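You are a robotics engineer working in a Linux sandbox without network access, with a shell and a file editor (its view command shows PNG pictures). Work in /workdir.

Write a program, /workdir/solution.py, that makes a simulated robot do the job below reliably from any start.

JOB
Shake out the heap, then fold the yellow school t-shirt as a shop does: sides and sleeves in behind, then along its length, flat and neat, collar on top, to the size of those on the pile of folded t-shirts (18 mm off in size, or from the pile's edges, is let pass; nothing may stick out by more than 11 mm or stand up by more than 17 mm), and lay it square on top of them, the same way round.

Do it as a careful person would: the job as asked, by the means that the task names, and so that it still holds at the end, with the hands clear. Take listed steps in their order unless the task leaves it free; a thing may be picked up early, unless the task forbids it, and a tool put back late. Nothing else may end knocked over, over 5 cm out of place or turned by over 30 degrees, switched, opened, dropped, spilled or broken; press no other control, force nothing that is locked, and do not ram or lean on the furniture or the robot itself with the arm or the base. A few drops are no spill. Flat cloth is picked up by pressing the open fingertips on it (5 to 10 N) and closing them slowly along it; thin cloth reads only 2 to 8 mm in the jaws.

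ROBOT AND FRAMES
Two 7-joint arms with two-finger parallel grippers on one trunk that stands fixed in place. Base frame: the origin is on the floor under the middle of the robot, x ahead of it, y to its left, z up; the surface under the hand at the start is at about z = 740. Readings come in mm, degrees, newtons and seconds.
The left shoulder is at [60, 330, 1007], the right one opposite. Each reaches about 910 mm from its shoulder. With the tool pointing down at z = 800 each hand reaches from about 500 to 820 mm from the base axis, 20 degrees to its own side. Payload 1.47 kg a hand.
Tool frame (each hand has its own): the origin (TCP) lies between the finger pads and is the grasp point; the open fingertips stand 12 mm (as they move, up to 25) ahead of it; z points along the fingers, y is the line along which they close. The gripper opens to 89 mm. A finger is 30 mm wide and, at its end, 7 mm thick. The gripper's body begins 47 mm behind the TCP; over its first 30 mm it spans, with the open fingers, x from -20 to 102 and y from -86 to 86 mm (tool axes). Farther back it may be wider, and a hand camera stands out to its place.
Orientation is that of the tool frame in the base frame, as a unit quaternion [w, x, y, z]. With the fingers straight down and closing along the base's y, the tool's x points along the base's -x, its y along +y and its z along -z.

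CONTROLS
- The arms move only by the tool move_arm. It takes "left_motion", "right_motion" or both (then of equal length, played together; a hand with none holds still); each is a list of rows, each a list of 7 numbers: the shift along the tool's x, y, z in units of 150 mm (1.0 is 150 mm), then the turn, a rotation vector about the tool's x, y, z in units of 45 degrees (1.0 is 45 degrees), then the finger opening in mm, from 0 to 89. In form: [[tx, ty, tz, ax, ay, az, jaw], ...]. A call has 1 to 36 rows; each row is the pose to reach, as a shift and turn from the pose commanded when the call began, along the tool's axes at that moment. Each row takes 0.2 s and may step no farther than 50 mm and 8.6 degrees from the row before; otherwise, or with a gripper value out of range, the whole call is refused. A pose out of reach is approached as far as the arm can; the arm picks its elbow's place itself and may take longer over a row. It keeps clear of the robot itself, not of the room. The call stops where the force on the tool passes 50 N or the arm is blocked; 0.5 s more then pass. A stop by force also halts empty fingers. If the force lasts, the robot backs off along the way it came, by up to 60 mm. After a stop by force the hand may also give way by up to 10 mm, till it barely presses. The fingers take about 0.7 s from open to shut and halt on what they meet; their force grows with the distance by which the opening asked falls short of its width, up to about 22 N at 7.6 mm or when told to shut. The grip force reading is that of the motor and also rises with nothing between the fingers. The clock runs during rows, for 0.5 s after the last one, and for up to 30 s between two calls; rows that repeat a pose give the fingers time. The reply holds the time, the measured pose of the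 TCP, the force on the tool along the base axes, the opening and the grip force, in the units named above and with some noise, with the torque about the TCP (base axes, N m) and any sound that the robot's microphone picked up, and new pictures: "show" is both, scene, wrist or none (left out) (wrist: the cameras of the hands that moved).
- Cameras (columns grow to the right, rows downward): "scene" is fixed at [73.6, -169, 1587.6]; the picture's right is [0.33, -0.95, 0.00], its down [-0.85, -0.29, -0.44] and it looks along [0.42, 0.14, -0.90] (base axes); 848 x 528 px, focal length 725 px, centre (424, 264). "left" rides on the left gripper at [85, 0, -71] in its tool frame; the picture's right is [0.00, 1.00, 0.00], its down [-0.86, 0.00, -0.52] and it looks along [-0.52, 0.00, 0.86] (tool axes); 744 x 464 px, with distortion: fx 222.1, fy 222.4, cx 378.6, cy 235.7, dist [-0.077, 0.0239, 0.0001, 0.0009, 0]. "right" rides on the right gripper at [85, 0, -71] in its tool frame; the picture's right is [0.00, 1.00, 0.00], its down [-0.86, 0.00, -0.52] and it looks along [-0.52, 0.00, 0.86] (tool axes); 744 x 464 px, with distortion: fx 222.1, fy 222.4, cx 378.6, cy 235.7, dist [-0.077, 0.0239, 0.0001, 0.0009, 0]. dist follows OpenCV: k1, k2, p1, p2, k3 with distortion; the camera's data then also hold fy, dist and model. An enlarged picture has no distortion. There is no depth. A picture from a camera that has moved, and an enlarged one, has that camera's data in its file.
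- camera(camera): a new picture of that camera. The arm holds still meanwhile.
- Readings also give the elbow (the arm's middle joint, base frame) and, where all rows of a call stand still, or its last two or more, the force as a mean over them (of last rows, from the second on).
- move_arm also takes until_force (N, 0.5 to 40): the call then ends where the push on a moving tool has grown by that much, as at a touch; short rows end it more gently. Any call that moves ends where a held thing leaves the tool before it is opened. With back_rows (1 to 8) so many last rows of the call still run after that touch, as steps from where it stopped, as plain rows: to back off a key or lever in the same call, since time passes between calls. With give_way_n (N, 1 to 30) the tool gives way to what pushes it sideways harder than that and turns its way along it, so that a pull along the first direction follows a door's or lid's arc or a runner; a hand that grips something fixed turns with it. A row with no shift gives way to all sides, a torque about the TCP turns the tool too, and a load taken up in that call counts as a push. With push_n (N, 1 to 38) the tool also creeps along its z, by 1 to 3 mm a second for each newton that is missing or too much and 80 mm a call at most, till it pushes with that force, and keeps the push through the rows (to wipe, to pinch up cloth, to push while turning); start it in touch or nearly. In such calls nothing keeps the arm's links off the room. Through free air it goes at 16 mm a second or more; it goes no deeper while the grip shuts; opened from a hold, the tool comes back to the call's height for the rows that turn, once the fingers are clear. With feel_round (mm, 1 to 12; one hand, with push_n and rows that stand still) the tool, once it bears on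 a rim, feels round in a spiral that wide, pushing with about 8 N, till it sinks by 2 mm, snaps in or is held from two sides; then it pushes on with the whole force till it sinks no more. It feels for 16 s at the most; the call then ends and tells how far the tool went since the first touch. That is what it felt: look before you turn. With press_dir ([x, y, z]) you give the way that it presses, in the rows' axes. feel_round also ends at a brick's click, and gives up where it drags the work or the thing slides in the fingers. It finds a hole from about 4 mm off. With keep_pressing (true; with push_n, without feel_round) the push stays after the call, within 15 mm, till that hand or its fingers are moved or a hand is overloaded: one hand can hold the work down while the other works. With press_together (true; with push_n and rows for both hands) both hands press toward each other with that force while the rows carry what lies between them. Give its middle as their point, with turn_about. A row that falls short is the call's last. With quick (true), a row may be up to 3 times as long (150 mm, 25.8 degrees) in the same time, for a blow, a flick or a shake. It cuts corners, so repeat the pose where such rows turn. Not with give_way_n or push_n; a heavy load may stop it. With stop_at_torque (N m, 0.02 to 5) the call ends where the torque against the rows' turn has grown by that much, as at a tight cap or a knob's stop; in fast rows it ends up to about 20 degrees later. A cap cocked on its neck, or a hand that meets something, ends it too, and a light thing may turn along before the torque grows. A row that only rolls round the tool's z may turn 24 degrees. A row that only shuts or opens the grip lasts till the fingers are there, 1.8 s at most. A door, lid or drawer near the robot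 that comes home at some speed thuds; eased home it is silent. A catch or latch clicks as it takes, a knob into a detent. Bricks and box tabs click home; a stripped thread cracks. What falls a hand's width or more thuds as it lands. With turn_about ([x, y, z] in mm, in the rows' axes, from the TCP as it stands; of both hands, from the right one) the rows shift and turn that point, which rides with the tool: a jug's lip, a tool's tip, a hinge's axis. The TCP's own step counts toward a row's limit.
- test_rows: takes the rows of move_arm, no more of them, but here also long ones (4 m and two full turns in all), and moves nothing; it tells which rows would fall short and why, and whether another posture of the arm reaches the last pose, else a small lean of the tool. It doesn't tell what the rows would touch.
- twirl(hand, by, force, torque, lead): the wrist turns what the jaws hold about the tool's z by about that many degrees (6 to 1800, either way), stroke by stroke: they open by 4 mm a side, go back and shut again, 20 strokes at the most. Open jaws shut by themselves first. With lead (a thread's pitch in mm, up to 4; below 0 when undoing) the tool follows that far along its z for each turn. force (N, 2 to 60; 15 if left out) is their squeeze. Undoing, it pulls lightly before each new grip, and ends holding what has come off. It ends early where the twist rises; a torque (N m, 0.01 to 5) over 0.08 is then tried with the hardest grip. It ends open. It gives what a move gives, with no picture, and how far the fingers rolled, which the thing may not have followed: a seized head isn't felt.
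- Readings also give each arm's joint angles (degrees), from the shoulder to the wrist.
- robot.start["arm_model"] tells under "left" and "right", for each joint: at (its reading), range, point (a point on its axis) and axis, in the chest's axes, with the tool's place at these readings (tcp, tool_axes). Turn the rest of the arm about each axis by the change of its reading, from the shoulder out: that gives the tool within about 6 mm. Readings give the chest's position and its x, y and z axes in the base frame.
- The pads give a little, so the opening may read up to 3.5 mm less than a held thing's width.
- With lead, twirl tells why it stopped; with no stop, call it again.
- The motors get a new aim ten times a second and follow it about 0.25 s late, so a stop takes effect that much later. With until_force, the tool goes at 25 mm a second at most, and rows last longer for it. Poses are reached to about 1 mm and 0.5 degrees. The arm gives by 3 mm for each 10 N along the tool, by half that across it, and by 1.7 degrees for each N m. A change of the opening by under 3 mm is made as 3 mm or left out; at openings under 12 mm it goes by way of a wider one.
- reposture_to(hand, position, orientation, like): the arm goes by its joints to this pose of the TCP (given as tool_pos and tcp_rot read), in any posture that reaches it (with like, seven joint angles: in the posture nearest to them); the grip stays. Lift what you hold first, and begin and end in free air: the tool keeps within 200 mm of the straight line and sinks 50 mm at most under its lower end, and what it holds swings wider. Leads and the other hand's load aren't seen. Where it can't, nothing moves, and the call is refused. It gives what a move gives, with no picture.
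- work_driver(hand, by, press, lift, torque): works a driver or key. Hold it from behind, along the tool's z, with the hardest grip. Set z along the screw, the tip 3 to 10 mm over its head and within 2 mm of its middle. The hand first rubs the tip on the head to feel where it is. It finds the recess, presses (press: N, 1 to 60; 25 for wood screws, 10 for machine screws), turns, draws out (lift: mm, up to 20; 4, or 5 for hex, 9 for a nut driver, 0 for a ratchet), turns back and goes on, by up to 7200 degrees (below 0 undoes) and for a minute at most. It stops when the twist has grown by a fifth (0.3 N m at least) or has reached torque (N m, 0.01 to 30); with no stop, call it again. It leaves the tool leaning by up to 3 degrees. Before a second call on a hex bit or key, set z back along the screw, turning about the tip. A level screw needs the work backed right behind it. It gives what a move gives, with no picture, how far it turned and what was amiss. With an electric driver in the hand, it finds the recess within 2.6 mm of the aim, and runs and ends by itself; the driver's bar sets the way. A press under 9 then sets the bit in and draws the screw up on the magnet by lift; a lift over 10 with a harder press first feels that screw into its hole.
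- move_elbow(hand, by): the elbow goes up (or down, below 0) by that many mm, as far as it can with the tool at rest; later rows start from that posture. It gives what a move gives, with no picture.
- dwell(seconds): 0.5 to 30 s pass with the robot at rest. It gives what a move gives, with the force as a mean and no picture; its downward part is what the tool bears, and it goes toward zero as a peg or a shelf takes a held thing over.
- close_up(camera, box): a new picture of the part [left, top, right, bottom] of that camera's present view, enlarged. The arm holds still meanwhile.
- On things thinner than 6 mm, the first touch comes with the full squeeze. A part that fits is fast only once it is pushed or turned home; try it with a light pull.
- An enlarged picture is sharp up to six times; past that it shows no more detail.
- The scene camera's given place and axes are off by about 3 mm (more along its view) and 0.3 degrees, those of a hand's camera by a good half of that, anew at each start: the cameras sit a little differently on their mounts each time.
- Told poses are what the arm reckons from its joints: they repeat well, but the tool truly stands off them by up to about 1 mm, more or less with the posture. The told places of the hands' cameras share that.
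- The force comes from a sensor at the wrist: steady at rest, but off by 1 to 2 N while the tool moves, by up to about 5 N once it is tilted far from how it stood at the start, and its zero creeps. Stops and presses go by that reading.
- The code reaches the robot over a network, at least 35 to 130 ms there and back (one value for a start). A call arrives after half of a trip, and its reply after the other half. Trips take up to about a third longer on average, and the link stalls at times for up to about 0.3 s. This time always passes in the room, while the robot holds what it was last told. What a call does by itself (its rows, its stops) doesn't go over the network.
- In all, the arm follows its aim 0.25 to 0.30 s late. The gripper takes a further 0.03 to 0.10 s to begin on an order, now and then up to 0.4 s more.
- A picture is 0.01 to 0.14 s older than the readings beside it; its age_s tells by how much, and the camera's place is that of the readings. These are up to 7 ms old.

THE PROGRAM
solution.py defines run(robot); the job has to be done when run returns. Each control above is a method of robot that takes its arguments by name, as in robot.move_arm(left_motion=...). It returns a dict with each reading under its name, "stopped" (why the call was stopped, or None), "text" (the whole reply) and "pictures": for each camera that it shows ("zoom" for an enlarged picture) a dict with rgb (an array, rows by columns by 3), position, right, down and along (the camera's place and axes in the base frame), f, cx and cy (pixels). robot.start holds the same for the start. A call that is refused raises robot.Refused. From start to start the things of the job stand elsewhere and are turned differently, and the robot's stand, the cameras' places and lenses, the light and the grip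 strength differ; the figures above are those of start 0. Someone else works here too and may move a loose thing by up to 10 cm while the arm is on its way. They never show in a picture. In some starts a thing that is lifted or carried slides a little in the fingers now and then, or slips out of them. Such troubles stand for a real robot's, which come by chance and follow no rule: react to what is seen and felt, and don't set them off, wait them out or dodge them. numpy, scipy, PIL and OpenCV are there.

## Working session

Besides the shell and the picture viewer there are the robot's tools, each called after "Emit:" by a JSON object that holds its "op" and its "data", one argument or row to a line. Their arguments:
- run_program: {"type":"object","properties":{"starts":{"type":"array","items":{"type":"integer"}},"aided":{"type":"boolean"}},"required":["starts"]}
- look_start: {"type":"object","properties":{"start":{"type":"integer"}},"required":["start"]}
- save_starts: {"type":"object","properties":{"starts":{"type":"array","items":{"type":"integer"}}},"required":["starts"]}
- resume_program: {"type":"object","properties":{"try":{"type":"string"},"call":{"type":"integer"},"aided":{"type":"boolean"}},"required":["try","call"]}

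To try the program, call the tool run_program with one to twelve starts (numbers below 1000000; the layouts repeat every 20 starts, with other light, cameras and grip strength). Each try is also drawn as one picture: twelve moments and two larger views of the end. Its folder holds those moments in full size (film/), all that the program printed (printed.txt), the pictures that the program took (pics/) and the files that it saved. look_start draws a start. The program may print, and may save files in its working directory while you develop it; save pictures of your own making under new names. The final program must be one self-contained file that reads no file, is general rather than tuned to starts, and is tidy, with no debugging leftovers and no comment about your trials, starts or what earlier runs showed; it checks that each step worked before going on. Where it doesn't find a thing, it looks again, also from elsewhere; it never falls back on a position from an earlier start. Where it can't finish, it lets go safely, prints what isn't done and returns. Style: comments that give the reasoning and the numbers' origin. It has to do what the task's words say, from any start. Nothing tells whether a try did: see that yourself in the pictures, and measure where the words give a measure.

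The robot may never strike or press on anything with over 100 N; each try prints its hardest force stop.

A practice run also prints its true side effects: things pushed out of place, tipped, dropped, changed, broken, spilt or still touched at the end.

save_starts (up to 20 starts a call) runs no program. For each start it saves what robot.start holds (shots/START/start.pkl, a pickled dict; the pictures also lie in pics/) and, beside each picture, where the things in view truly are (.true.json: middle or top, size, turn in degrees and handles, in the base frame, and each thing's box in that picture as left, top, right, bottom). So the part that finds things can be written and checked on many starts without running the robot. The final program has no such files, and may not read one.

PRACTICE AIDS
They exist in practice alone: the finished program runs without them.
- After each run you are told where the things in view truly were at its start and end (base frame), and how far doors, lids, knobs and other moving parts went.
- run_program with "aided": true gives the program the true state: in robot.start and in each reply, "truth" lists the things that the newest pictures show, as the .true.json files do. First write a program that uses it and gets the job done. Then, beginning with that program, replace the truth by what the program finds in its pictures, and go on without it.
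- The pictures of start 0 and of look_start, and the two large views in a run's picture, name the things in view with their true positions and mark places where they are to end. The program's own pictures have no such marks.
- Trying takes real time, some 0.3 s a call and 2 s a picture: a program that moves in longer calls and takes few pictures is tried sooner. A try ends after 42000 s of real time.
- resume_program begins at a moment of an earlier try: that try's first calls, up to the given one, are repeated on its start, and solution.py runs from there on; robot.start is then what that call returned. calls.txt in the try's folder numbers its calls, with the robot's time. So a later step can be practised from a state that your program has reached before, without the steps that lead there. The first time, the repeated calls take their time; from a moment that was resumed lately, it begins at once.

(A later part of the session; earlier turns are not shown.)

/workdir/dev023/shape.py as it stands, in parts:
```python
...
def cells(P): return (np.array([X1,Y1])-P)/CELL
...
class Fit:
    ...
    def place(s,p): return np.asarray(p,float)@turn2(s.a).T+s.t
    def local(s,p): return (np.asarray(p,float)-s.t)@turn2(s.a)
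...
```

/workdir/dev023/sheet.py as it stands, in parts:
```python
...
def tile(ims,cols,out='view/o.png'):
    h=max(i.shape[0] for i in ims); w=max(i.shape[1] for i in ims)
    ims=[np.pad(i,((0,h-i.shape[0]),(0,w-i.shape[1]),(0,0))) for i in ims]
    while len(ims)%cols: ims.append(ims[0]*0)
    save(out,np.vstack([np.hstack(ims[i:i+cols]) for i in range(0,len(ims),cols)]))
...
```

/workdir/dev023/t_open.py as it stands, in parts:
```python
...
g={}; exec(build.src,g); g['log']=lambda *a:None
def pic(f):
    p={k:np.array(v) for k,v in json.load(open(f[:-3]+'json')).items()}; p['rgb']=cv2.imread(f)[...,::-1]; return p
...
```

```bash
cd /workdir; cat dev/p2_sight.py; cat dev/t_open.py; ls dev; ls runs/023_start113/pics | grep png | tr '\n' ' '
```

```text
# -------------------------------------------------------------------- seeing
# Pictures are laid onto a level map of the table with cells of 2 mm.

CELL = 2.
MAP_CORNER = np.array([960., 520.])
MAP = MAP_CORNER - CELL * np.moveaxis(np.indices((430, 660)), 0, -1)
ON_TABLE = np.all((MAP > TABLE_LOW - 20) & (MAP < TABLE_HIGH + 20), axis=-1)


def project(picture, points):
    """Pixels of points in an enlarged picture, which has no distortion."""
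    rays = np.asarray(points, float) - picture["position"]
    depth = np.maximum(rays @ picture["along"], 1e-3)
    return (picture["cx"] + picture["f"] * (rays @ picture["right"]) / depth,
            picture["cy"] + picture["f"] * (rays @ picture["down"]) / depth)


def sample(picture, image, z, places=MAP):
    """The image's values at places on the level z; 0 where they are not seen."""
    u, v = project(picture, np.dstack([places, np.full(places.shape[:2], z)]))
    return cv2.remap(image.astype("f4"), u.clip(-9, 9999).astype("f4"),
                     v.clip(-9, 9999).astype("f4"), cv2.INTER_LINEAR)


def seen(picture, z, places=MAP):
    return sample(picture, np.ones(picture["rgb"].shape[:2]), z, places) > .99


def brightness(picture, z, places):
    """As a logarithm, so that contrasts do not depend on the light."""
    return np.log(sample(picture, picture["rgb"].sum(2), z, places) + 20)


def yellowness(picture, z):
    """Over 0.3 on the shirt, in light or shade; under 0 on its blue badge."""
    r, g, b = np.moveaxis(picture["rgb"].astype("f4"), -1, 0)
    return sample(picture, (np.minimum(r, g) - b) / (np.maximum(r, g) + 12), z)


def tint(picture, z):
    """Colour without brightness. A colour cast only adds a constant to it."""
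    logs = np.log(blurred(picture["rgb"].astype("f4"), .8) + 8)
    return sample(picture, logs[..., [2, 0]] - logs[..., [1]], z)


def blurred(image, sigma):
    return cv2.GaussianBlur(image, (0, 0), sigma)


def opened(mask, size):
    return cv2.morphologyEx(mask.astype("u1"), cv2.MORPH_OPEN, np.ones((size, size))) > 0


def area(mask):
    return mask.sum() * CELL ** 2


def filled(polygon):
    cells = np.round((MAP_CORNER - polygon)[:, ::-1] / CELL * 16).astype("i4")
    return cv2.fillPoly(np.zeros(MAP.shape[:2], "u1"), [cells], 1, shift=4) > 0


def resample(polygon, step):
    loop = np.vstack([polygon, polygon[:1]])
    run = np.r_[0, np.cumsum(norm(np.diff(loop, axis=0)))]
    return np.stack([np.interp(np.arange(0, run[-1], step), run, c) for c in loop.T], 1)


def normals(loop, reach):
    """Outward normals of a closed line."""
    chord = np.roll(loop, -reach, 0) - np.roll(loop, reach, 0)
    out = chord[:, ::-1] * [1, -1] / (norm(chord)[:, None] + 1e-9)
    return out * np.sign(np.sum(out * (loop - loop.mean(0))))


class Blob:
    """The biggest patch of a mask: its cells, its rim and the rim's normals."""

    def __init__(self, mask):
        if area(opened(mask, 5)) < 5000:  # a fifth of what a heap covers
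            raise Setback("nothing of that colour is in sight")
        loops, _ = cv2.findContours(mask.astype("u1"), cv2.RETR_EXTERNAL, cv2.CHAIN_APPROX_NONE)
        rim = resample(MAP_CORNER - CELL * max(loops, key=cv2.contourArea)[:, 0, ::-1], 3.)
        self.normals = normals(rim, 3)
        self.rim = rim + self.normals * CELL / 2
        self.mask = filled(self.rim)
        self.cells = MAP[self.mask]
        self.centre = self.cells.mean(0)
        # Rim points match by place and direction: a right angle counts as 35 mm.
        self.tree = cKDTree(np.hstack([self.rim, 25 * self.normals]))

    def match(self, points, directions):
        return self.tree.query(np.hstack([points, 25 * directions]))

    def rim_near(self, point, direction):
        return self.rim[self.match(point, direction)[1]]

    def tip(self, scores):
        """The cell with the best score, and the way from it into the cloth."""
        tip = self.cells[np.argmax(scores)]
        return tip, unit(self.cells[norm(self.cells - tip) < 45].mean(0) - tip)


class Shirt(Blob):
    """The yellow cloth. Raised parts are smeared away from each camera, so only
    that counts on which all cameras that see the place agree."""

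    def __init__(self, pictures, z=TABLE + 3):
        self.pictures, self.z = pictures, z
        views = [(yellowness(p, z), seen(p, z)) for p in pictures]
        self.colour = np.min([np.where(known, y, 9) for y, known in views], axis=0)
        super().__init__((self.colour > .3) & (self.colour < 9) & ON_TABLE)

    def face_up(self, collar):
        """The front shows a deep neckline and, 190 mm below the collar, a badge
        of some 3000 square mm."""
        badge = (self.colour < 0) & (norm(collar.local(MAP) - [190, 0]) < 35)
        neck = max(neckline(p, collar, self.z + 2) for p in self.pictures)
        log('FACE badge', area(badge), 'neck', round(neck, 3))  #D
        return area(badge) > 600 or neck > .02


def neckline(picture, collar, z):
    """Contrast of the front neckband's seam, a dark arc 54 to 86 mm below the
    collar's tips: about 0.03 to 0.045 where it shows and 0.01 on plain cloth."""
    places = collar.place(np.moveaxis(np.indices((90, 151)), 0, -1) + [20, -75])
    if not seen(picture, z, places).all():
        return 0.
    logs = brightness(picture, z, places)
    dark = (blurred(logs, 5) - blurred(logs, 1.5)).clip(-.05, .05)
    across, best = np.arange(-44, 45), 0.
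    for depth, sag, aside in itertools.product(range(54, 88, 2), (22, 28, 34), range(-14, 15, 2)):
        down = np.round(depth - 20 - sag * (across / 44) ** 2).astype(int)
        arc = dark[down, across + aside + 75]
        best = max(best, min(arc[:45].mean(), arc[44:].mean()))
    return float(best)


# Half the outline of the flat shirt, as measured in the hand cameras:
# (down from the collar's tips, out from the middle line).
HALF = np.array([(12, 0), (9, 35), (0, 59), (11, 70), (43, 150), (76, 215), (113, 267),
                 (203, 216), (200, 178), (487, 177), (488, 0)], float)
LENGTH = 488.
OUTLINE = np.vstack([HALF, HALF[-2:0:-1] * [1, -1]])
EDGE = resample(OUTLINE, 6.)
EDGE_NORMALS = normals(EDGE, 1)
DOWN = EDGE[:, 0]
PARTS = {"top": DOWN < 75, "body": (DOWN < 36) | ((DOWN > 240) & (DOWN < 450))}


class Fit(Frame):
    """One part of the outline drawn onto the cloth's rim, by least squares from
    a first guess. The origin is at the collar, the axis points to the hem."""

    def __init__(self, shirt, guess, part):
        super().__init__(guess.origin, guess.angle)
        own = PARTS[part]
        for reach in (36, 31, 24, 18, 15, 13, 13):
            points = self.place(EDGE[own])
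            miss, index = shirt.match(points, self.turned(EDGE_NORMALS[own]))
            points, index = points[miss < reach], index[miss < reach]
            if len(points) < 10:
                break
            pivot, out = points.mean(0), shirt.normals[index]
            lever = np.sum((points - pivot) * out[:, ::-1] * [1, -1], axis=1)
            terms = np.c_[out, lever / 150]
            gaps = np.sum((shirt.rim[index] - points) * out, axis=1)
            x, y, turn = np.linalg.solve(terms.T @ terms + .5 * np.eye(3), terms.T @ gaps)
            step = Frame(pivot + [x, y], np.degrees(turn / 150))
            self.origin, self.angle = step.place(self.origin - pivot), self.angle + step.angle
        miss = shirt.match(self.place(EDGE), self.turned(EDGE_NORMALS))[0]
        close = np.exp(-(miss / 13) ** 2)
        self.outside = area(shirt.mask & ~filled(self.place(OUTLINE)))
        # The part counts most; the rest of the rim and stray cloth break ties.
        self.score = 1000 * close[own].mean() + 1.8 * close.sum() - self.outside / 50
        # The share of the part that is in sight, on the worse of its two sides.
        self.shown = min(np.mean(miss[own & (k * EDGE[:, 1] >= 0)] < 14) for k in (1, -1))


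def guesses(shirt, own, count):
    """Pairs of outline and rim points that face the same way vote for a place."""
    rim, out, found = shirt.rim[::3], shirt.normals[::3], []
    for angle in range(0, 360, 4):
        frame = Frame((0, 0), angle)
        i, j = np.nonzero(frame.turned(EDGE_NORMALS[own][::2]) @ out.T > .97)
        bins = (rim[j] - frame.turned(EDGE[own][::2])[i] + 1200) // 8
        votes = np.zeros((350, 350), "f4")
        np.add.at(votes, tuple(bins.astype(int).clip(0, 349).T), 1)
        votes = cv2.GaussianBlur(votes, (5, 5), .9)
        for _ in range(3):
            peak = np.unravel_index(np.argmax(votes), votes.shape)
            found.append((votes[peak], Frame(np.array(peak) * 8 - 1196, angle)))
            cv2.circle(votes, (int(peak[1]), int(peak[0])), 3, 0, -1)
    return [frame for _, frame in sorted(found, key=lambda f: -f[0])[:count]]


def fit_parts(shirt):
    whole = guesses(shirt, DOWN >= 0, 20)
    return {part: max((Fit(shirt, guess, part) for guess in whole + guesses(shirt, own, 20)),
                      key=lambda fit: fit.score)
            for part, own in PARTS.items()}


class Edge(Frame):
    """A stretch of the cloth's rim, about its middle. The axis points outward."""

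    def __init__(self, shirt, first, last):
        index = np.arange(first - 20, last + 21) % len(shirt.rim)
        self.line = shirt.rim[index[20:-20]]
        out = left_of(self.line[-1] - self.line[0])
        out *= np.sign(out @ shirt.normals[index[20:-20]].mean(0))
        super().__init__((self.line[0] + self.line[-1]) / 2, heading(out))
        self.width = norm(out)
        self.bow = abs(self.local(self.line)[:, 0]).max()
        # At a corner the rim turns inward: by how much, 60 mm beyond the ends?
        self.cornered = -self.local(shirt.rim[index[[0, -1]]])[:, 0].max()

    def stitching(self, picture):
        """Contrast of a dark line along the edge, 9 to 28 mm inside it: 0.04 to
        0.14 at the hem, and mostly under 0.02 at a seam or a fold."""
        places = self.line[8:-8, None] - np.arange(4, 34)[:, None] * self.axis
        if not seen(picture, TABLE + 4, places).all():
            return 0.
        logs = brightness(picture, TABLE + 4, places)
        cuts = np.array([np.median(part, axis=0) for part in np.array_split(logs, 4)])
        return np.median((np.minimum(cuts[:, :-10], cuts[:, 10:]) - cuts[:, 5:-5]).max(1))


def find_hem(shirt):
    """A straight, stitched edge between two corners, or None. The hem is 350 mm
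    wide, but less of it shows where a side lies folded in."""
    bends = cv2.approxPolyDP(shirt.rim.astype("f4"), 6, True)[:, 0]
    found = []
    for first, last in itertools.permutations({np.argmin(norm(shirt.rim - p)) for p in bends}, 2):
        steps = (last - first) % len(shirt.rim)
        if not 78 < steps < 150:  # of 3 mm
            continue
        edge = Edge(shirt, first, first + steps)
        if 235 < edge.width < 365 and edge.bow < 20 and edge.cornered > 22:
            stitching = max(edge.stitching(picture) for picture in shirt.pictures)
            # The shorter an edge is, the likelier it is to pass by chance.
            if stitching > np.interp(edge.width, [260, 320], [.065, .03]):
                found.append((stitching + edge.width / 1500 - edge.bow / 500, edge))
    return max(found, key=lambda f: f[0])[1] if found else None


class Box(Frame):
    """The rectangle of a blob's main edges, about its middle and turned nearly
    as guessed. bulge is how far the rim stands out beyond them at most."""

    def __init__(self, blob, guess):
        def spread(angle):
            cells = Frame((0, 0), angle).local(blob.cells[::3])
            return np.prod(np.ptp(np.percentile(cells, [1.5, 98.5], axis=0), axis=0))

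        super().__init__(blob.centre, min(guess + np.arange(-24, 25), key=spread))
        for _ in range(4):
            rim, out = self.local(blob.rim), self.local(blob.normals + self.origin)
            edges = [[rim[sign * out[:, k] > .8] for k in (0, 1)] for sign in (-1, 1)]
            if min(len(edge) for pair in edges for edge in pair) < 8:
                raise Setback("the cloth is no rectangle")
            low, high = (np.array([np.median(pair[k][:, k]) for k in (0, 1)]) for pair in edges)
            # The two sides are the straightest edges, so they give the angle.
            sides = [side[abs(side[:, 1] - at[1]) < 14]
                     for (_, side), at in zip(edges, (low, high))]
            along, across = np.vstack([side - side.mean(0) for side in sides if len(side)]).T
            self.origin = self.place((low + high) / 2)
            self.angle += np.degrees(along @ across / max(along @ along, 1))
        self.size = high - low
        self.bulge = max((low - rim.min(0)).max(), (rim.max(0) - high).max())
        log('BOX', self.origin, wrap(self.angle), 'size', self.size, 'out lo', low - rim.min(0), 'out hi', rim.max(0) - high)  #D

    def corner(self, signs):
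        return self.place(self.size / 2 * signs)


def highest_place(pictures, box, floor):
    """Where the cloth in a box stands highest, and by how much over the median of
    its top. A place lies on the level at which two views show the same grain."""
    half = (box.size / 2 - 6).astype(int)
    places = box.place(np.moveaxis(np.indices(2 * half), 0, -1) - half)

    def grain(picture, height):
        logs = brightness(picture, floor + height, places)
        fine = blurred(logs, 1.3) - blurred(logs, 4)
        return fine / np.sqrt(blurred(fine ** 2, 3) + 1e-6)

    levels = np.arange(60)
    match = np.array([blurred(grain(pictures[0], h) * grain(pictures[1], h), 6) for h in levels])
    heights = match.argmax(0)
    # An edge along the line between the views matches on all levels: leave it out.
    rival = np.where(abs(levels[:, None, None] - heights) > 9, match, -1).max(0)
    sure = opened(match.max(0) - rival > .25, 7)
    if sure.mean() < .1:
        raise Setback("the folded shirt's height cannot be seen")
    # The highest hundredth may be false matches; a hump rises 2 mm more within it.
    peak = np.argsort(heights[sure])[int(.99 * sure.sum())]
    return places[sure][peak], heights[sure][peak] + 2 - np.median(heights[sure])


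class Pile(Box):
    """The folded shirts: what on the table is neither of its colour nor yellow.
    The axis points to the collar."""

    HEIGHT = 41.  # two shirts of 21 mm
    LEVEL = TABLE + 32  # the top shirt's rounded edge shows at half its height

    def __init__(self, picture):
        zone, tints = self.free_table(picture)
        odd = Blob(opened(zone & (norm(tints) > .25), 9))
        self.colour = np.median(tints[odd.mask], axis=0)
        blob = Blob(self.showing(picture))
        self.whole = seen(picture, self.LEVEL, (blob.rim + 10 * blob.normals)[None]).all()
        box = Box(blob, cv2.minAreaRect(blob.cells.astype("f4"))[2])
        if not 170 < box.size.min() <= box.size.max() < 290:
            raise Setback("that is not the pile")
        angle = box.angle + 90 * (box.size[1] > box.size[0])
        # The collar's tips stand 5 mm beyond the main edge of their end.
        ends = [Frame(box.origin + (box.size.max() / 2 + 5) * way(a), a + 180)
                for a in (angle, angle + 180)]
        collar = max(ends, key=lambda end: neckline(picture, end, self.LEVEL + 7))
        log('PILE neck', [round(neckline(picture, end, self.LEVEL + 7), 3) for end in ends])  #D
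        super().__init__(blob, wrap(collar.angle + 180))
        # Measured against a folded shirt's full outline, the blob is 18 by 13 mm
        # small, and its middle is 3 by 2 mm off.
        self.origin, self.outline = self.place((3, 2)), self.size + [18, 13]

    def free_table(self, picture):
        """Where the table's right part is seen and not the shirt, and the tints
        there less the table's own."""
        zone = seen(picture, self.LEVEL) & (MAP[..., 1] < WORK_Y - 200)
        zone &= np.all((MAP > TABLE_LOW + 30) & (MAP < TABLE_HIGH - 40), axis=-1)
        yellow = opened(yellowness(picture, self.LEVEL) > .3, 3)
        if area(opened(yellow, 5)) >= 5000:
            zone &= ~Blob(yellow).mask
        if not zone.any():
            raise Setback("the table is not in sight")
        tints = tint(picture, self.LEVEL)
        return zone, tints - np.median(tints[zone], axis=0)

    def showing(self, picture):
        zone, tints = self.free_table(picture)
        return opened(zone & (tints @ self.colour > .5 * self.colour @ self.colour), 2)

    def covers(self, xy, margin=0.):
        return np.all(abs(self.local(xy)) < self.size / 2 + margin, axis=-1)

    def follow(self, picture):
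        """The pile may be shifted at any time. Move its rectangle as little as
        will cover what still shows of it beside the shirt."""
        grid = CELL * (np.moveaxis(np.indices((241, 241)), 0, -1) - 120)
        showing, best = self.showing(picture).astype("f4"), None
        for turn in range(-24, 25):
            frame = Frame(self.origin, self.angle + turn)
            row, column = np.moveaxis((MAP_CORNER - frame.place(grid)) / CELL, -1, 0).astype("f4")
            covered = cv2.boxFilter(cv2.remap(showing, column, row, cv2.INTER_LINEAR), -1,
                                    tuple(int(s / CELL) // 2 * 2 + 3 for s in self.size[::-1]),
                                    normalize=False, borderType=cv2.BORDER_CONSTANT)
            # A move has to cover a new strip 60 mm long to be believed.
            gain = covered * CELL ** 2 - 60 * (norm(grid) + 2 * abs(turn))
            peak = np.unravel_index(np.argmax(gain), gain.shape)
            if best is None or gain[peak] > best[0]:
                best = gain[peak], frame.place(grid[peak]), frame.angle
        log('FOLLOW', self.local(best[1]), best[2] - self.angle, 'showing', area(showing))  #D
        self.origin, self.angle = best[1:]
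import sys,pickle,ast; sys.path.insert(0,'/workdir/dev')
from v import *
import build
from multiprocessing import Pool
g={}; exec(build.src,g); g['log']=lambda *a:None
def pic(f):
    p={k:np.array(v) for k,v in json.load(open(f[:-3]+'json')).items()}; p['rgb']=cv2.imread(f)[...,::-1]; return p
def items(ns):
    out=[]
    for n in ns:
        for r in runs(n):
            s=r.split('start')[1]; L=open(r+'/log.txt').read()
            for fs in shots(n,s,'look'):
                if len(fs)<2: continue
                k=int(os.path.basename(fs[0]).split('_')[1]); m=re.search(rf'SNAP look n (?:{k}|{k+1}) own (\[\[.*?\]\]) neck (\[.*?\])',L)
                if m: out.append((n,s,k,fs,np.array(ast.literal_eval(m[1])),np.array(ast.literal_eval(m[2]))))
    return out
def one(it):
    n,s,k,fs,own,neck=it; sh=g['Shirt']([pic(f) for f in fs]); h=g['find_hem'](sh)
    if h is None: return f'{n} {s} {k} none true width {np.linalg.norm(own[0,:2]-own[1,:2]):.0f}',0
    loc=h.local(own[:2,:2]); st=max(h.stitching(p) for p in sh.pictures); bad=abs(loc[:,0]).max()>45
    return f'{n} {s} {k} w {h.width:.0f} bow {h.bow:.0f} corner {h.cornered:.0f} st {st:.3f} ang {h.angle:.0f} true {loc.round().tolist()}'+' BAD'*int(bad),1+bad
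if __name__=='__main__':
    R=Pool(2).map(one,items([12,14])); print(np.bincount([r[1] for r in R]))
    for t,k in R:
        if k==2 or (k==0 and float(t.split()[-1])>230 and float(t.split()[-1])<360) or (k==1 and (float(t.split()[4])<322 or float(t.split()[6])>13 or float(t.split()[10])<.045)): print(t)
base.py
build.py
cmp.py
core.py
e1.py
e12.py
e13.py
e14.py
e2.py
e3.py
e4.py
e5.py
e6.py
e7.py
looks.py
mg.py
mock.py
mock2.py
mock3.py
moves.py
old
p1_arms.py
p2_sight.py
p3_moves.py
p4_job.py
pinches.py
r.py
res.py
shape.py
sheet.py
stereo.py
swing.py
t_badge.py
t_big.py
t_bundle.py
t_cls.py
t_face.py
t_fit.py
t_fit2.py
t_fit3.py
t_geo.py
t_hem.py
t_open.py
t_pile.py
t_ready.py
t_relief.py
t_relief2.py
t_relief3.py
t_st.py
t_st2.py
t_tow.py
t_tow2.py
t_tow3.py
t_tow4.py
tags.py
tows.pkl
v.py
vis.py
000_left.png 000_right.png 000_scene.png 006_zoom.png 008_zoom.png 009_zoom.png 015_zoom.png 026_zoom.png 027_zoom.png 033_zoom.png 044_zoom.png 045_zoom.png 051_zoom.png 062_zoom.png 063_zoom.png 070_zoom.png 071_zoom.png 084_zoom.png 086_zoom.png 096_zoom.png 097_zoom.png 103_zoom.png 105_zoom.png 114_zoom.png 116_zoom.png 120_zoom.png 121_zoom.png 123_zoom.png 136_zoom.png 137_zoom.png 141_zoom.png 145_zoom.png 146_zoom.png 148_zoom.png 150_zoom.png 152_zoom.png 154_zoom.png 158_zoom.png 159_zoom.png 161_zoom.png 163_zoom.png 165_zoom.png 167_zoom.png 170_zoom.png 171_zoom.png 173_zoom.png 175_zoom.png 178_zoom.png 180_zoom.png 183_zoom.png 184_zoom.png 186_zoom.png 188_zoom.png 190_zoom.png 192_zoom.png 
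```

```bash
cd /workdir; cat runs/023_start113/calls.txt | tr '\n' ';' | cut -c1-5000; for s in 100 101 102 103 108 113 114 115 116 117 118 119; do echo; echo == $s; cat runs/023_start$s/printed.txt; ls runs/023_start$s/pics | grep png | sed 's/_zoom.png//' | tr '\n' ' '; done
```

```text
1 5.2 s reposture_to;2 10.5 s reposture_to;3 11.8 s move_arm;4 11.8 s close_up;5 14.1 s move_arm;6 14.1 s close_up;7 14.2 s close_up;8 17.9 s move_arm;9 19.9 s move_arm;10 27.6 s move_arm;11 27.7 s close_up;12 30.2 s move_arm;13 32.2 s move_arm;14 34.6 s move_arm;15 38.2 s move_arm;16 43.6 s move_arm;17 45.2 s move_arm;18 46.3 s reposture_to;19 47.1 s reposture_to;20 47.2 s close_up;21 47.3 s close_up;22 49.6 s move_arm;23 51.6 s move_arm;24 59.2 s move_arm;25 59.3 s close_up;26 61.2 s move_arm;27 63.7 s move_arm;28 66.1 s move_arm;29 68.0 s move_arm;30 73.8 s move_arm;31 75.4 s move_arm;32 76.3 s reposture_to;33 77.2 s reposture_to;34 77.2 s close_up;35 77.3 s close_up;36 80.3 s move_arm;37 82.5 s move_arm;38 90.2 s move_arm;39 90.3 s close_up;40 91.9 s move_arm;41 94.7 s move_arm;42 97.1 s move_arm;43 100.3 s move_arm;44 105.7 s move_arm;45 107.1 s move_arm;46 108.2 s reposture_to;47 109.8 s reposture_to;48 109.9 s close_up;49 110.0 s close_up;50 112.4 s move_arm;51 114.5 s move_arm;52 122.2 s move_arm;53 125.2 s move_arm;54 125.2 s close_up;55 125.4 s close_up;56 127.8 s move_arm;57 129.2 s move_arm;58 130.4 s move_arm;59 132.0 s move_arm;60 135.3 s move_arm;61 137.5 s move_arm;62 139.1 s move_arm;63 142.2 s move_arm;64 143.4 s reposture_to;65 144.7 s reposture_to;66 144.8 s close_up;67 144.9 s close_up;68 146.8 s move_arm;69 149.1 s move_arm;70 151.3 s move_arm;71 154.6 s move_arm;72 157.0 s move_arm;73 159.8 s move_arm;74 163.6 s move_arm;75 163.7 s close_up;76 163.8 s close_up;77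 166.7 s move_arm;78 169.7 s move_arm;79 171.9 s move_arm;80 174.8 s move_arm;81 174.9 s close_up;82 177.4 s move_arm;83 177.5 s close_up;84 182.9 s reposture_to;85 184.9 s move_arm;86 187.3 s move_arm;87 194.5 s move_arm;88 203.3 s move_arm;89 210.9 s move_arm;90 211.0 s close_up;91 213.4 s move_arm;92 213.5 s close_up;93 216.3 s move_arm;94 218.3 s move_arm;95 218.4 s close_up;96 218.5 s close_up;97 220.7 s move_arm;98 220.8 s close_up;99 222.2 s move_arm;100 224.6 s move_arm;101 225.6 s move_arm;102 227.8 s reposture_to;103 229.8 s move_arm;104 231.8 s move_arm;105 233.3 s move_arm;106 237.1 s move_arm;107 239.3 s move_arm;108 240.8 s move_arm;109 240.8 s close_up;110 240.9 s close_up;111 243.0 s move_arm;112 245.4 s move_arm;113 252.1 s move_arm;114 252.2 s close_up;115 254.3 s move_arm;116 255.6 s move_arm;117 255.7 s close_up;118 255.8 s close_up;119 257.8 s move_arm;120 257.9 s close_up;121 260.1 s move_arm;122 260.2 s close_up;123 262.5 s move_arm;124 262.6 s close_up;125 264.0 s move_arm;126 264.1 s close_up;127 266.5 s move_arm;128 267.9 s move_arm;129 268.0 s close_up;130 268.1 s close_up;131 269.3 s move_arm;132 269.4 s close_up;133 271.0 s move_arm;134 271.1 s close_up;135 272.6 s move_arm;136 272.7 s close_up;137 274.4 s move_arm;138 274.4 s close_up;139 276.1 s move_arm;140 277.4 s move_arm;141 277.5 s close_up;142 277.6 s close_up;143 279.1 s move_arm;144 279.1 s close_up;145 280.8 s move_arm;146 280.9 s close_up;147 282.5 s move_arm;148 282.6 s close_up;149 284.2 s move_arm;150 284.3 s close_up;151 286.0 s move_arm;152 288.0 s move_arm;153 288.1 s close_up;154 288.1 s close_up;155 289.4 s move_arm;156 289.5 s close_up;157 290.9 s move_arm;158 291.0 s close_up;159 293.4 s move_arm;160 293.5 s close_up;161 295.2 s move_arm;162 295.2 s close_up;163 296.9 s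 move_arm;

== 100
On the pile of 244 by 216 mm: 234 by 223, off its edges by 11, sticks out by 6, stands up by 12.
Done: the shirt lies folded on the pile.
000_left.png 000_right.png 000_scene.png 006 008 009 015 026 027 039 041 046 057 058 064 075 076 087 088 097 098 108 109 116 117 126 127 136 137 145 148 157 159 161 163 
== 101
On the pile of 244 by 215 mm: 237 by 219, off its edges by 15, sticks out by 10, stands up by 11.
Done: the shirt lies folded on the pile.
000_left.png 000_right.png 000_scene.png 006 008 009 015 026 027 037 038 048 049 059 060 075 076 086 087 094 096 105 107 
== 102
On the pile of 246 by 217 mm: 235 by 217, off its edges by 12, sticks out by 8, stands up by 8.
Done: the shirt lies folded on the pile.
000_left.png 000_right.png 000_scene.png 006 008 009 015 026 027 034 035 049 050 061 062 069 071 082 084 
== 103
On the pile of 246 by 218 mm: 243 by 216, off its edges by 11, sticks out by 10, stands up by 9.
Done: the shirt lies folded on the pile.
000_left.png 000_right.png 000_scene.png 006 008 009 015 027 028 041 042 047 058 059 071 072 079 080 085 096 097 103 104 116 117 127 128 137 138 144 146 155 157 
== 108
Beginning again: a part of the folded shirt sticks out by 12 mm
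Beginning again: a part of the folded shirt sticks out by 13 mm
On the pile of 243 by 215 mm: 228 by 210, off its edges by 15, sticks out by 8, stands up by 14.
Done: the shirt lies folded on the pile.
000_left.png 000_right.png 000_scene.png 006 008 009 015 026 027 034 035 049 050 059 060 074 075 085 086 093 096 097 102 113 114 119 130 131 137 138 147 148 157 158 168 169 177 181 182 186 196 197 207 208 214 215 224 225 234 235 245 247 255 257 259 261 
== 113
On the pile of 243 by 215 mm: 241 by 217, off its edges by 13, sticks out by 11, stands up by 9.
Beginning again: a part of the folded shirt sticks out by 11 mm
Opening the shirt: nothing of that colour is in sight
Beginning again: the shirt is not in sight
Beginning again: the shirt is not in sight
Beginning again: the shirt is not in sight
Not done: the shirt is not in sight
000_left.png 000_right.png 000_scene.png 006 008 009 015 026 027 033 044 045 051 062 063 070 071 084 086 096 097 103 105 114 116 120 121 123 136 137 141 145 146 148 150 152 154 158 159 161 163 165 167 170 171 173 175 178 180 183 184 186 188 190 192 
== 114
On the pile of 242 by 214 mm: 239 by 227, off its edges by 20, sticks out by 6, stands up by 12.
Beginning again: the folded shirt does not lie square on the pile
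On the pile of 242 by 215 mm: 235 by 218, off its edges by 14, sticks out by 7, stands up by 10.
Done: the shirt lies folded on the pile.
000_left.png 000_right.png 000_scene.png 006 008 009 015 027 028 041 042 048 059 060 070 071 078 079 088 089 099 100 110 111 117 119 128 130 134 135 137 149 150 155 165 166 172 173 182 183 192 193 202 203 208 210 219 221 
== 115
On the pile of 244 by 216 mm: 236 by 218, off its edges by 11, sticks out by 12, stands up by 13.
Beginning again: a part of the folded shirt sticks out by 12 mm
On the pile of 244 by 215 mm: 239 by 211, off its edges by 13, sticks out by 11, stands up by 9.
Done: the shirt lies folded on the pile.
000_left.png 000_right.png 000_scene.png 006 008 009 015 026 027 040 041 058 059 069 070 081 082 088 090 100 103 105 107 111 112 114 127 128 133 143 144 150 151 160 161 170 171 180 182 187 189 198 200 
== 116
On the pile of 246 by 216 mm: 232 by 218, off its edges by 10, sticks out by 12, stands up by 13.
Beginning again: a part of the folded shirt sticks out by 12 mm
Beginning again: a part of the folded shirt sticks out by 13 mm
On the pile of 245 by 214 mm: 233 by 220, off its edges by 14, sticks out by 14, stands up by 10.
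Not done: a part of the folded shirt sticks out by 14 mm
000_left.png 000_right.png 000_scene.png 005 008 009 014 025 026 036 037 047 049 056 057 068 069 079 080 089 091 102 105 108 109 111 113 126 127 132 143 144 149 159 160 168 169 178 179 188 189 198 199 205 208 209 213 223 224 229 238 239 245 246 257 258 267 268 276 277 283 285 293 295 
== 117
On the pile of 245 by 216 mm: 241 by 208, off its edges by 9, sticks out by 10, stands up by 12.
Done: the shirt lies folded on the pile.
000_left.png 000_right.png 000_scene.png 006 008 009 015 026 027 033 044 045 052 053 067 068 078 079 090 091 097 099 108 111 
== 118
On the pile of 245 by 217 mm: 237 by 224, off its edges by 14, sticks out by 7, stands up by 13.
Done: the shirt lies folded on the pile.
000_left.png 000_right.png 000_scene.png 006 008 009 015 026 027 040 041 047 058 059 065 076 077 084 085 094 095 104 105 115 116 125 126 134 136 148 150 
== 119
On the pile of 244 by 216 mm: 232 by 225, off its edges by 11, sticks out by 7, stands up by 11.
Done: the shirt lies folded on the pile.
000_left.png 000_right.png 000_scene.png 006 008 009 015 026 027 037 038 049 050 061 062 068 070 081 083 
```

```bash
cd /workdir; cat dev/v.py; cat > dev/t_x.py <<'E'
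from t_open import *
fs=[f'runs/023_start113/pics/{n:03d}_zoom.png' for n in (123,136,137,141,145,146)]
ims=[cv2.resize(cv2.imread(f),(600,400)) for f in fs]
cv2.imwrite('view/o.png',np.vstack([np.hstack(ims[:3]),np.hstack(ims[3:])]))
E
cd dev && python -c "
import os; os.chdir('/workdir'); import sys; sys.path.insert(0,'dev'); exec(open('dev/t_x.py').read())"; md5sum /workdir/solution.py; ls /workdir/runs/023_start113/film
```

```text
"""v.py RUN starts tagregex cols [scale]: tagged pictures, rectified (pairs merged)"""
import sys; sys.path.insert(0,'/workdir/dev')
from sheet import *
def shots(n,s,rx):
    fs=[f for f in sorted(glob.glob(f'runs/{n:03d}_start{s}/z_*.png')) if re.fullmatch(rx,os.path.basename(f).split('_')[2])]; out=[]
    for f in fs:
        k=int(os.path.basename(f).split('_')[1])
        if out and len(out[-1])==1 and out[-1][0].endswith('left.png') and f.endswith('right.png') and int(os.path.basename(out[-1][0]).split('_')[1])==k-1 and out[-1][0].split('_')[-2]==f.split('_')[-2]: out[-1].append(f)
        else: out.append([f])
    return out
def draw(fs,sc,box=(200,800,-270,410),z=744):
    ims=[ortho(load(f),z,*box,s=sc) for f in fs]
    if len(ims)==2:
        m=[i[i.min(2)>0].mean(0) for i in ims]; ims[1]=np.clip(ims[1]*(m[0]/m[1]),0,255).astype('u1'); c=int((box[3]-70)/sc); im=np.hstack([ims[0][:,:c],ims[1][:,c:]])
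    else: im=ims[0]
    im=np.ascontiguousarray(im); t=os.path.basename(fs[0]).split('_'); cv2.putText(im,fs[0].split('start')[1].split('/')[0]+' '+t[1]+' '+t[2],(2,12),0,.42,(255,255,255)); return im
if __name__=='__main__':
    n=int(sys.argv[1]); starts=[r.split('start')[1] for r in runs(n)] if sys.argv[2]=='all' else sys.argv[2].split(','); cols=int(sys.argv[4]); sc=float(sys.argv[5]) if len(sys.argv)>5 else 3.; ims=[]
    for s in starts:
        row=[draw(fs,sc) for fs in shots(n,s,sys.argv[3])]
        if cols>0: row=row[:cols]; row+=[np.zeros((5,5,3),'u1')]*(cols-len(row))
        ims+=row
    tile(ims,abs(cols))
e6424abdd6be2a9d83b76acd24974468  /workdir/solution.py
00_0s.png
01_18s.png
02_44s.png
03_59s.png
04_80s.png
05_106s.png
06_129s.png
07_155s.png
08_185s.png
09_216s.png
10_254s.png
11_297s.png
```

View /workdir/view/o.png

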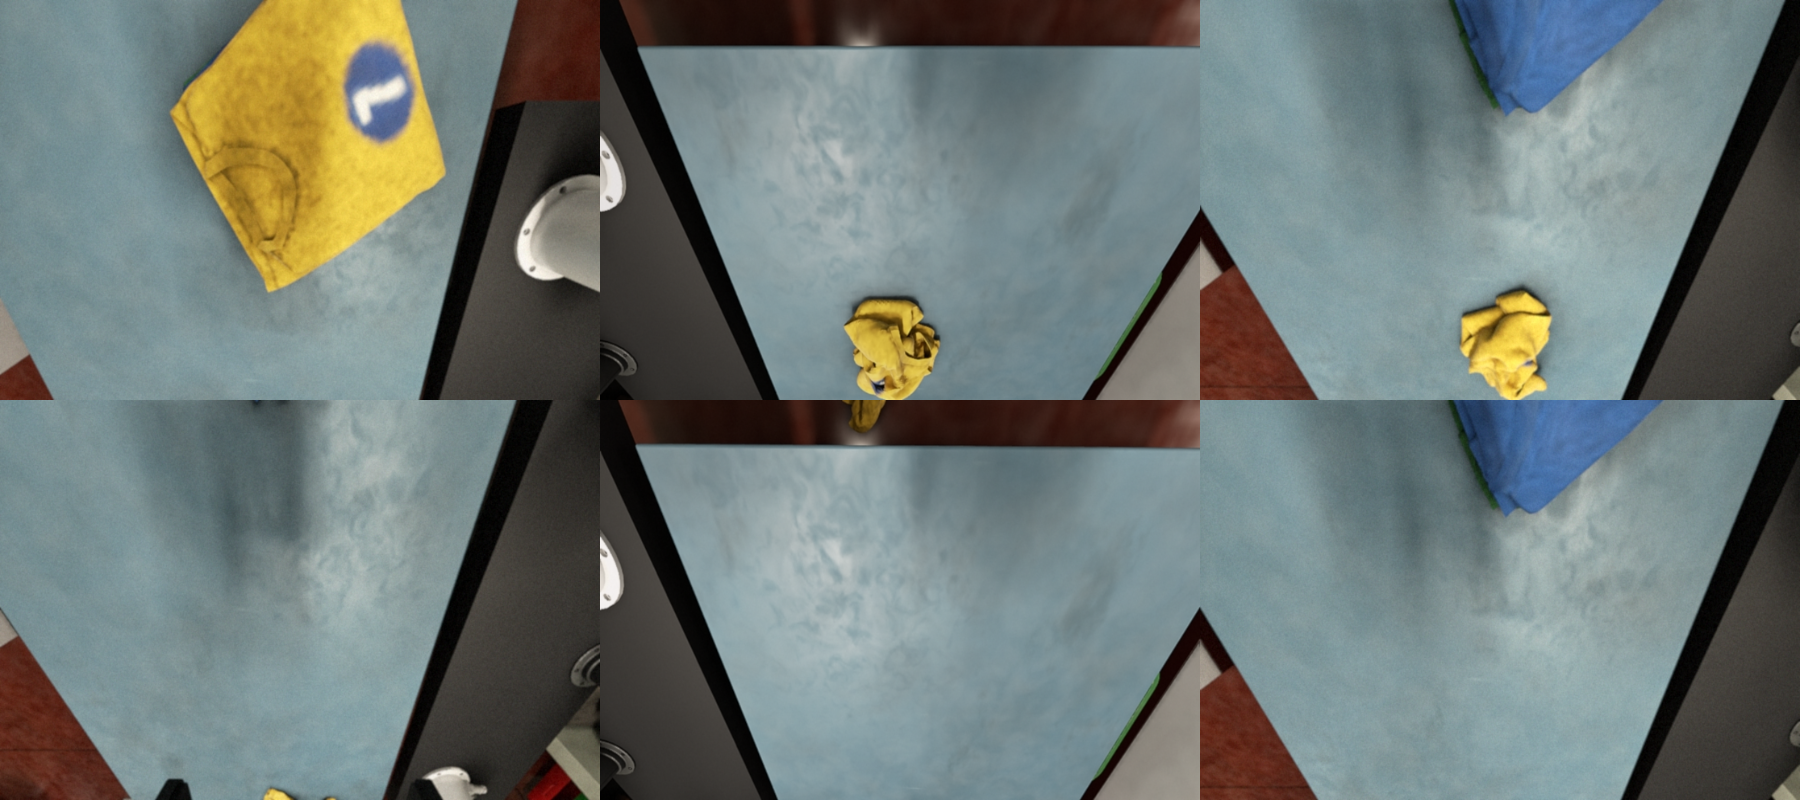

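View /workdir/runs/023_start113/film/10_254s.png

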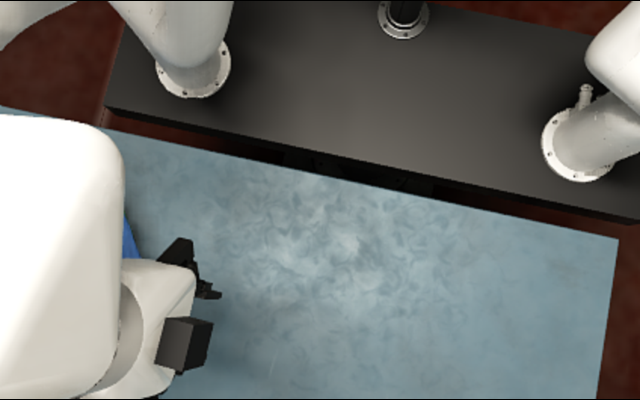

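```bash
cd /workdir; cat dev/sheet.py; cat > dev/t_y.py <<'E'
import os,sys; os.chdir('/workdir'); sys.path.insert(0,'dev')
from t_open import *
np.set_printoptions(precision=1,suppress=True)
# (start, folded picture, placed picture)
L=[(100,145,157),(101,94,105),(102,69,82),(103,144,155),(108,93,None),(108,177,None),(108,245,255),(113,103,114),(114,117,128),(114,208,219),(115,88,100),(115,187,198),(116,89,102),(116,205,None),(116,283,293),(117,97,108),(118,134,148),(119,68,81)]
def box(f,z,guess=None):
    sh=g['Shirt']([pic(f)],z)
    if guess is None: guess=cv2.minAreaRect(sh.cells.astype('f4'))[2]
    b=g['Box'](sh,guess); ang=b.angle+90*(b.size[1]>b.size[0])
    ends=[g['Frame'](b.origin+(b.size.max()/2)*g['way'](a),a+180) for a in (ang,ang+180)]
    c=max(ends,key=lambda e:g['area']((sh.colour<0)&(g['norm'](e.local(g['MAP'])-[190,0])<35)))
    return sh,g['Box'](sh,c.angle+180)
def draw(sh,b,lab,s=1.3):
    P=b.place(-(np.moveaxis(np.indices((int(290*s),int(270*s))),0,-1)/s-[145,135]))
    im=np.ascontiguousarray(g['sample'](sh.pictures[0],sh.pictures[0]['rgb'],sh.z,P).astype('u1')[...,::-1])
    px=lambda q:(int((135-q[1])*s),int((145-q[0])*s))
    cv2.rectangle(im,px(b.size/2),px(-b.size/2),(0,0,255),1)
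    rim=b.local(sh.rim); lo=-b.size/2-rim.min(0); hi=rim.max(0)-b.size/2
    cv2.putText(im,lab,(2,12),0,.45,(255,255,255)); cv2.putText(im,f'col {hi[0]:.0f} fold {lo[0]:.0f} L {hi[1]:.0f} R {lo[1]:.0f} {b.size[0]:.0f}x{b.size[1]:.0f}',(2,int(290*s)-4),0,.45,(255,255,255))
    return im
if __name__=='__main__':
    ims=[]
    a,b_=int(sys.argv[1]),int(sys.argv[2])
    for s,k1,k2 in L[a:b_]:
        for k,z in ((k1,751),(k2,792)):
            if k is None: ims.append(np.zeros((5,5,3),'u1')); continue
            sh,b=box(f'runs/023_start{s}/pics/{k:03d}_zoom.png',z); ims.append(draw(sh,b,f'{s} {k}'))
    tile(ims,6)
E
python dev/t_y.py 0 9
```

```text
import sys,glob; sys.path.insert(0,'/workdir/dev')
from vis import *
def sheet(files,out='view/o.png',w=400,cols=4,orth=False,box=(180,920,-420,500)):
    ims=[]
    for f in files:
        p=load(f)
        im=ortho(p,742,*box,s=(box[3]-box[2])/w) if orth else cv2.resize(p['rgb'],(w,int(w*.623)),interpolation=cv2.INTER_AREA)
        im=np.ascontiguousarray(im); t=f.split('/'); cv2.putText(im,t[1][-7:]+' '+t[-1][:-4],(2,12),0,.42,(255,80,255),1); ims.append(im)
    ims=[i[:ims[0].shape[0],:ims[0].shape[1]] for i in ims]
    while len(ims)%cols: ims.append(ims[0]*0)
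    save(out,np.vstack([np.hstack(ims[i:i+cols]) for i in range(0,len(ims),cols)]))
import re,os
def snaps(run):
    out={}
    for l in open(run+'/log.txt'):
        m=re.match(r'SNAP (.*) n (\d+) own (.*) neck (.*) open (.*) top',l)
        if m: out[m[1]]=dict(n=int(m[2]),own=eval(m[3]),neck=eval(m[4]),open=m[5])
    return out
def fused(files,w=380,box=(180,860,-300,440),pts=None,label=''):
    s=(box[3]-box[2])/w; ims=[ortho(load(f),744,*box,s=s) for f in files]
    sc=[cv2.blur((np.minimum(i[...,0],i[...,1]).astype('f4')-i[...,2]>40).astype('f4'),(1,1))+.1*(i.max(2)>60) for i in ims]
    tot=[(x>.5).sum() for x in sc]; im=ims[int(np.argmax(tot))].copy()
    for k,p in enumerate(pts or []):
        c=(int((box[3]-p[1])/s),int((box[1]-p[0])/s)); cv2.circle(im,c,2,(255,0,0),-1); cv2.putText(im,'0123n'[k],(c[0]+3,c[1]),0,.45,(255,0,0),1)
    cv2.putText(im,label,(2,12),0,.45,(255,255,255),1); return im
def tile(ims,cols,out='view/o.png'):
    h=max(i.shape[0] for i in ims); w=max(i.shape[1] for i in ims)
    ims=[np.pad(i,((0,h-i.shape[0]),(0,w-i.shape[1]),(0,0))) for i in ims]
    while len(ims)%cols: ims.append(ims[0]*0)
    save(out,np.vstack([np.hstack(ims[i:i+cols]) for i in range(0,len(ims),cols)]))
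def runs(n): return sorted(glob.glob(f'runs/{n:03d}_start*'),key=lambda r:int(re.search(r'start(\d+)',r)[1]))
```

View /workdir/view/o.png

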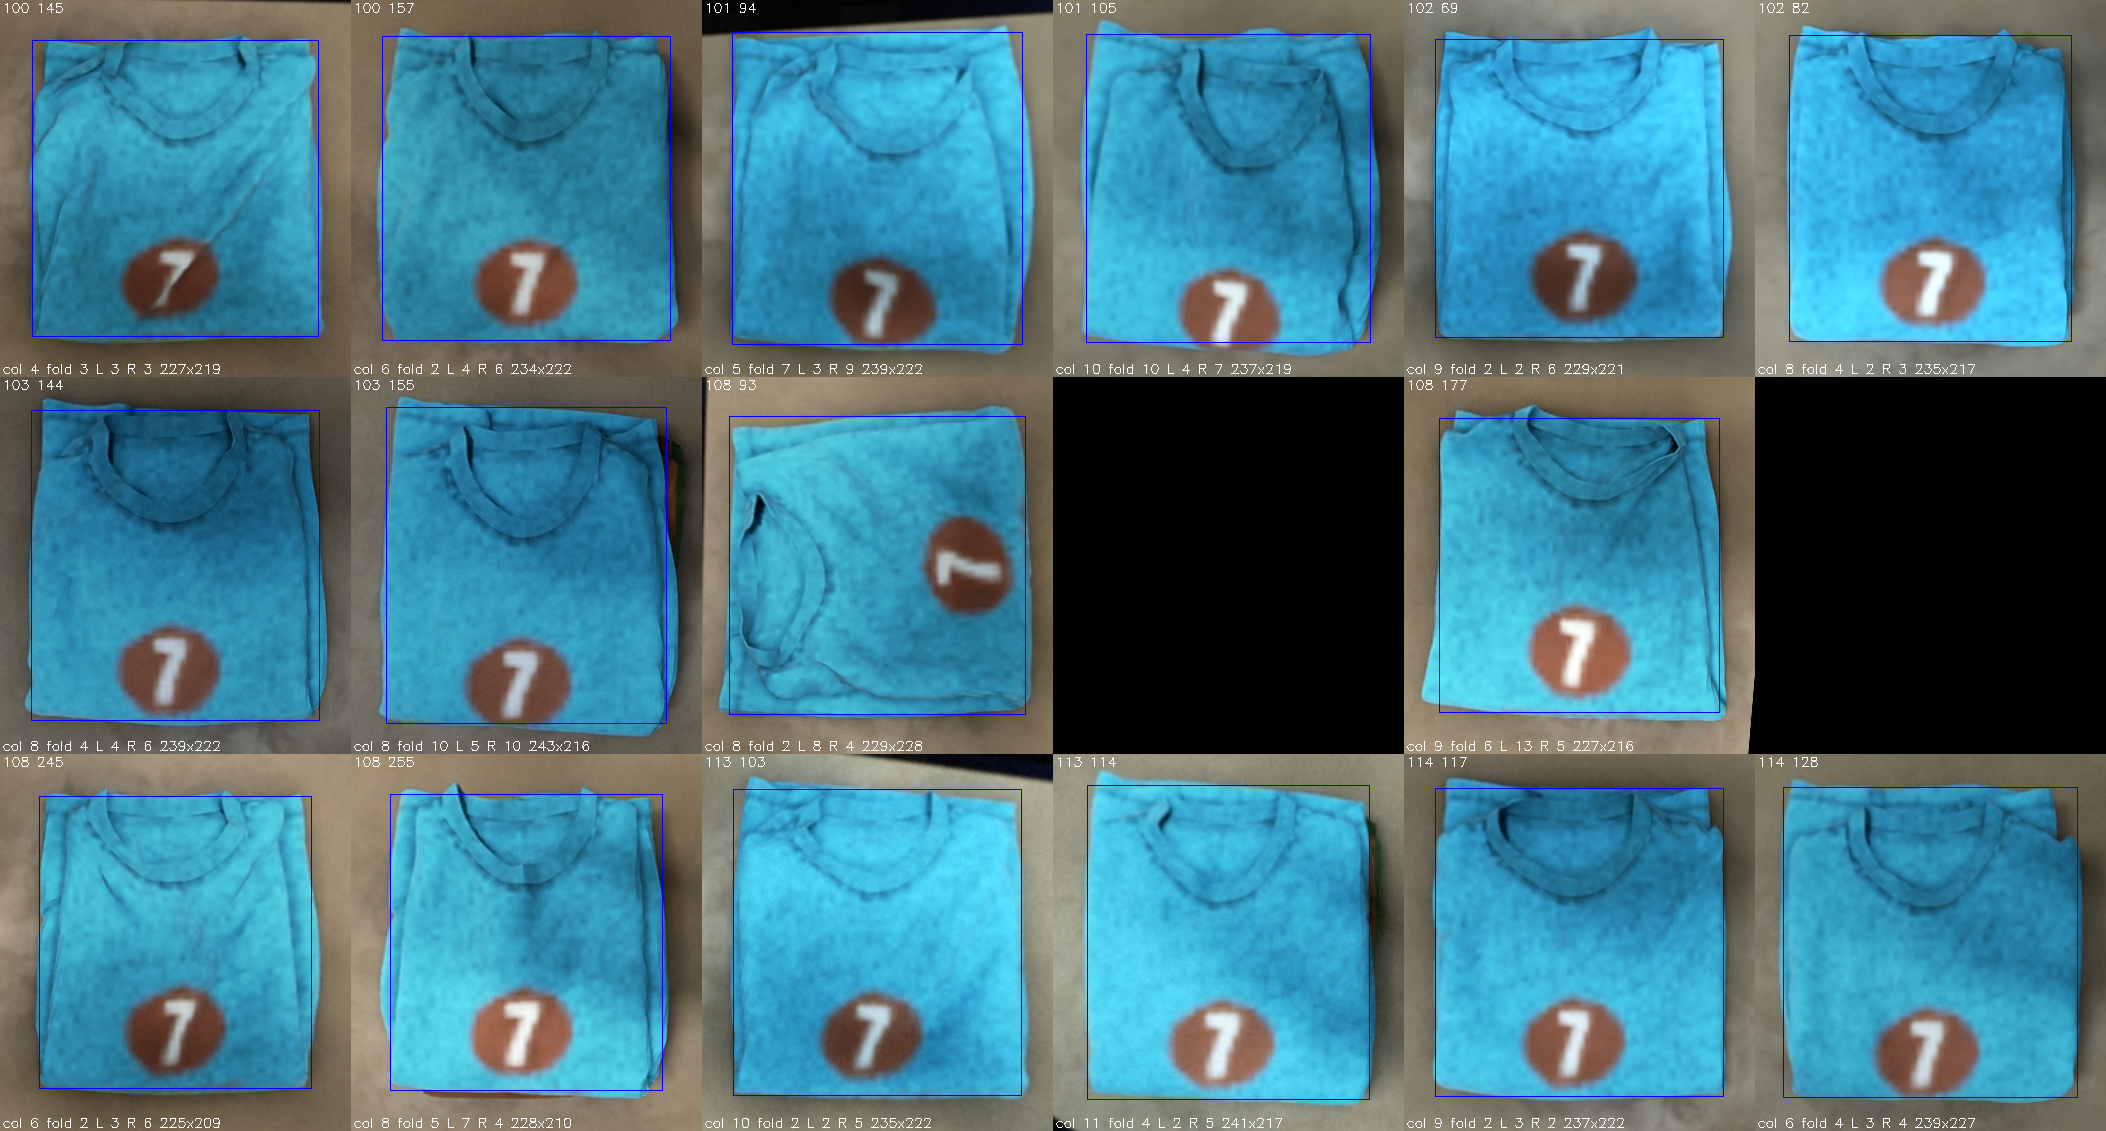

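```bash
cd /workdir; sed -i "s/.astype('u1')\[...,::-1\])/.astype('u1'))/" dev/t_y.py; python dev/t_y.py 9 18
```

```text
(no output)
```

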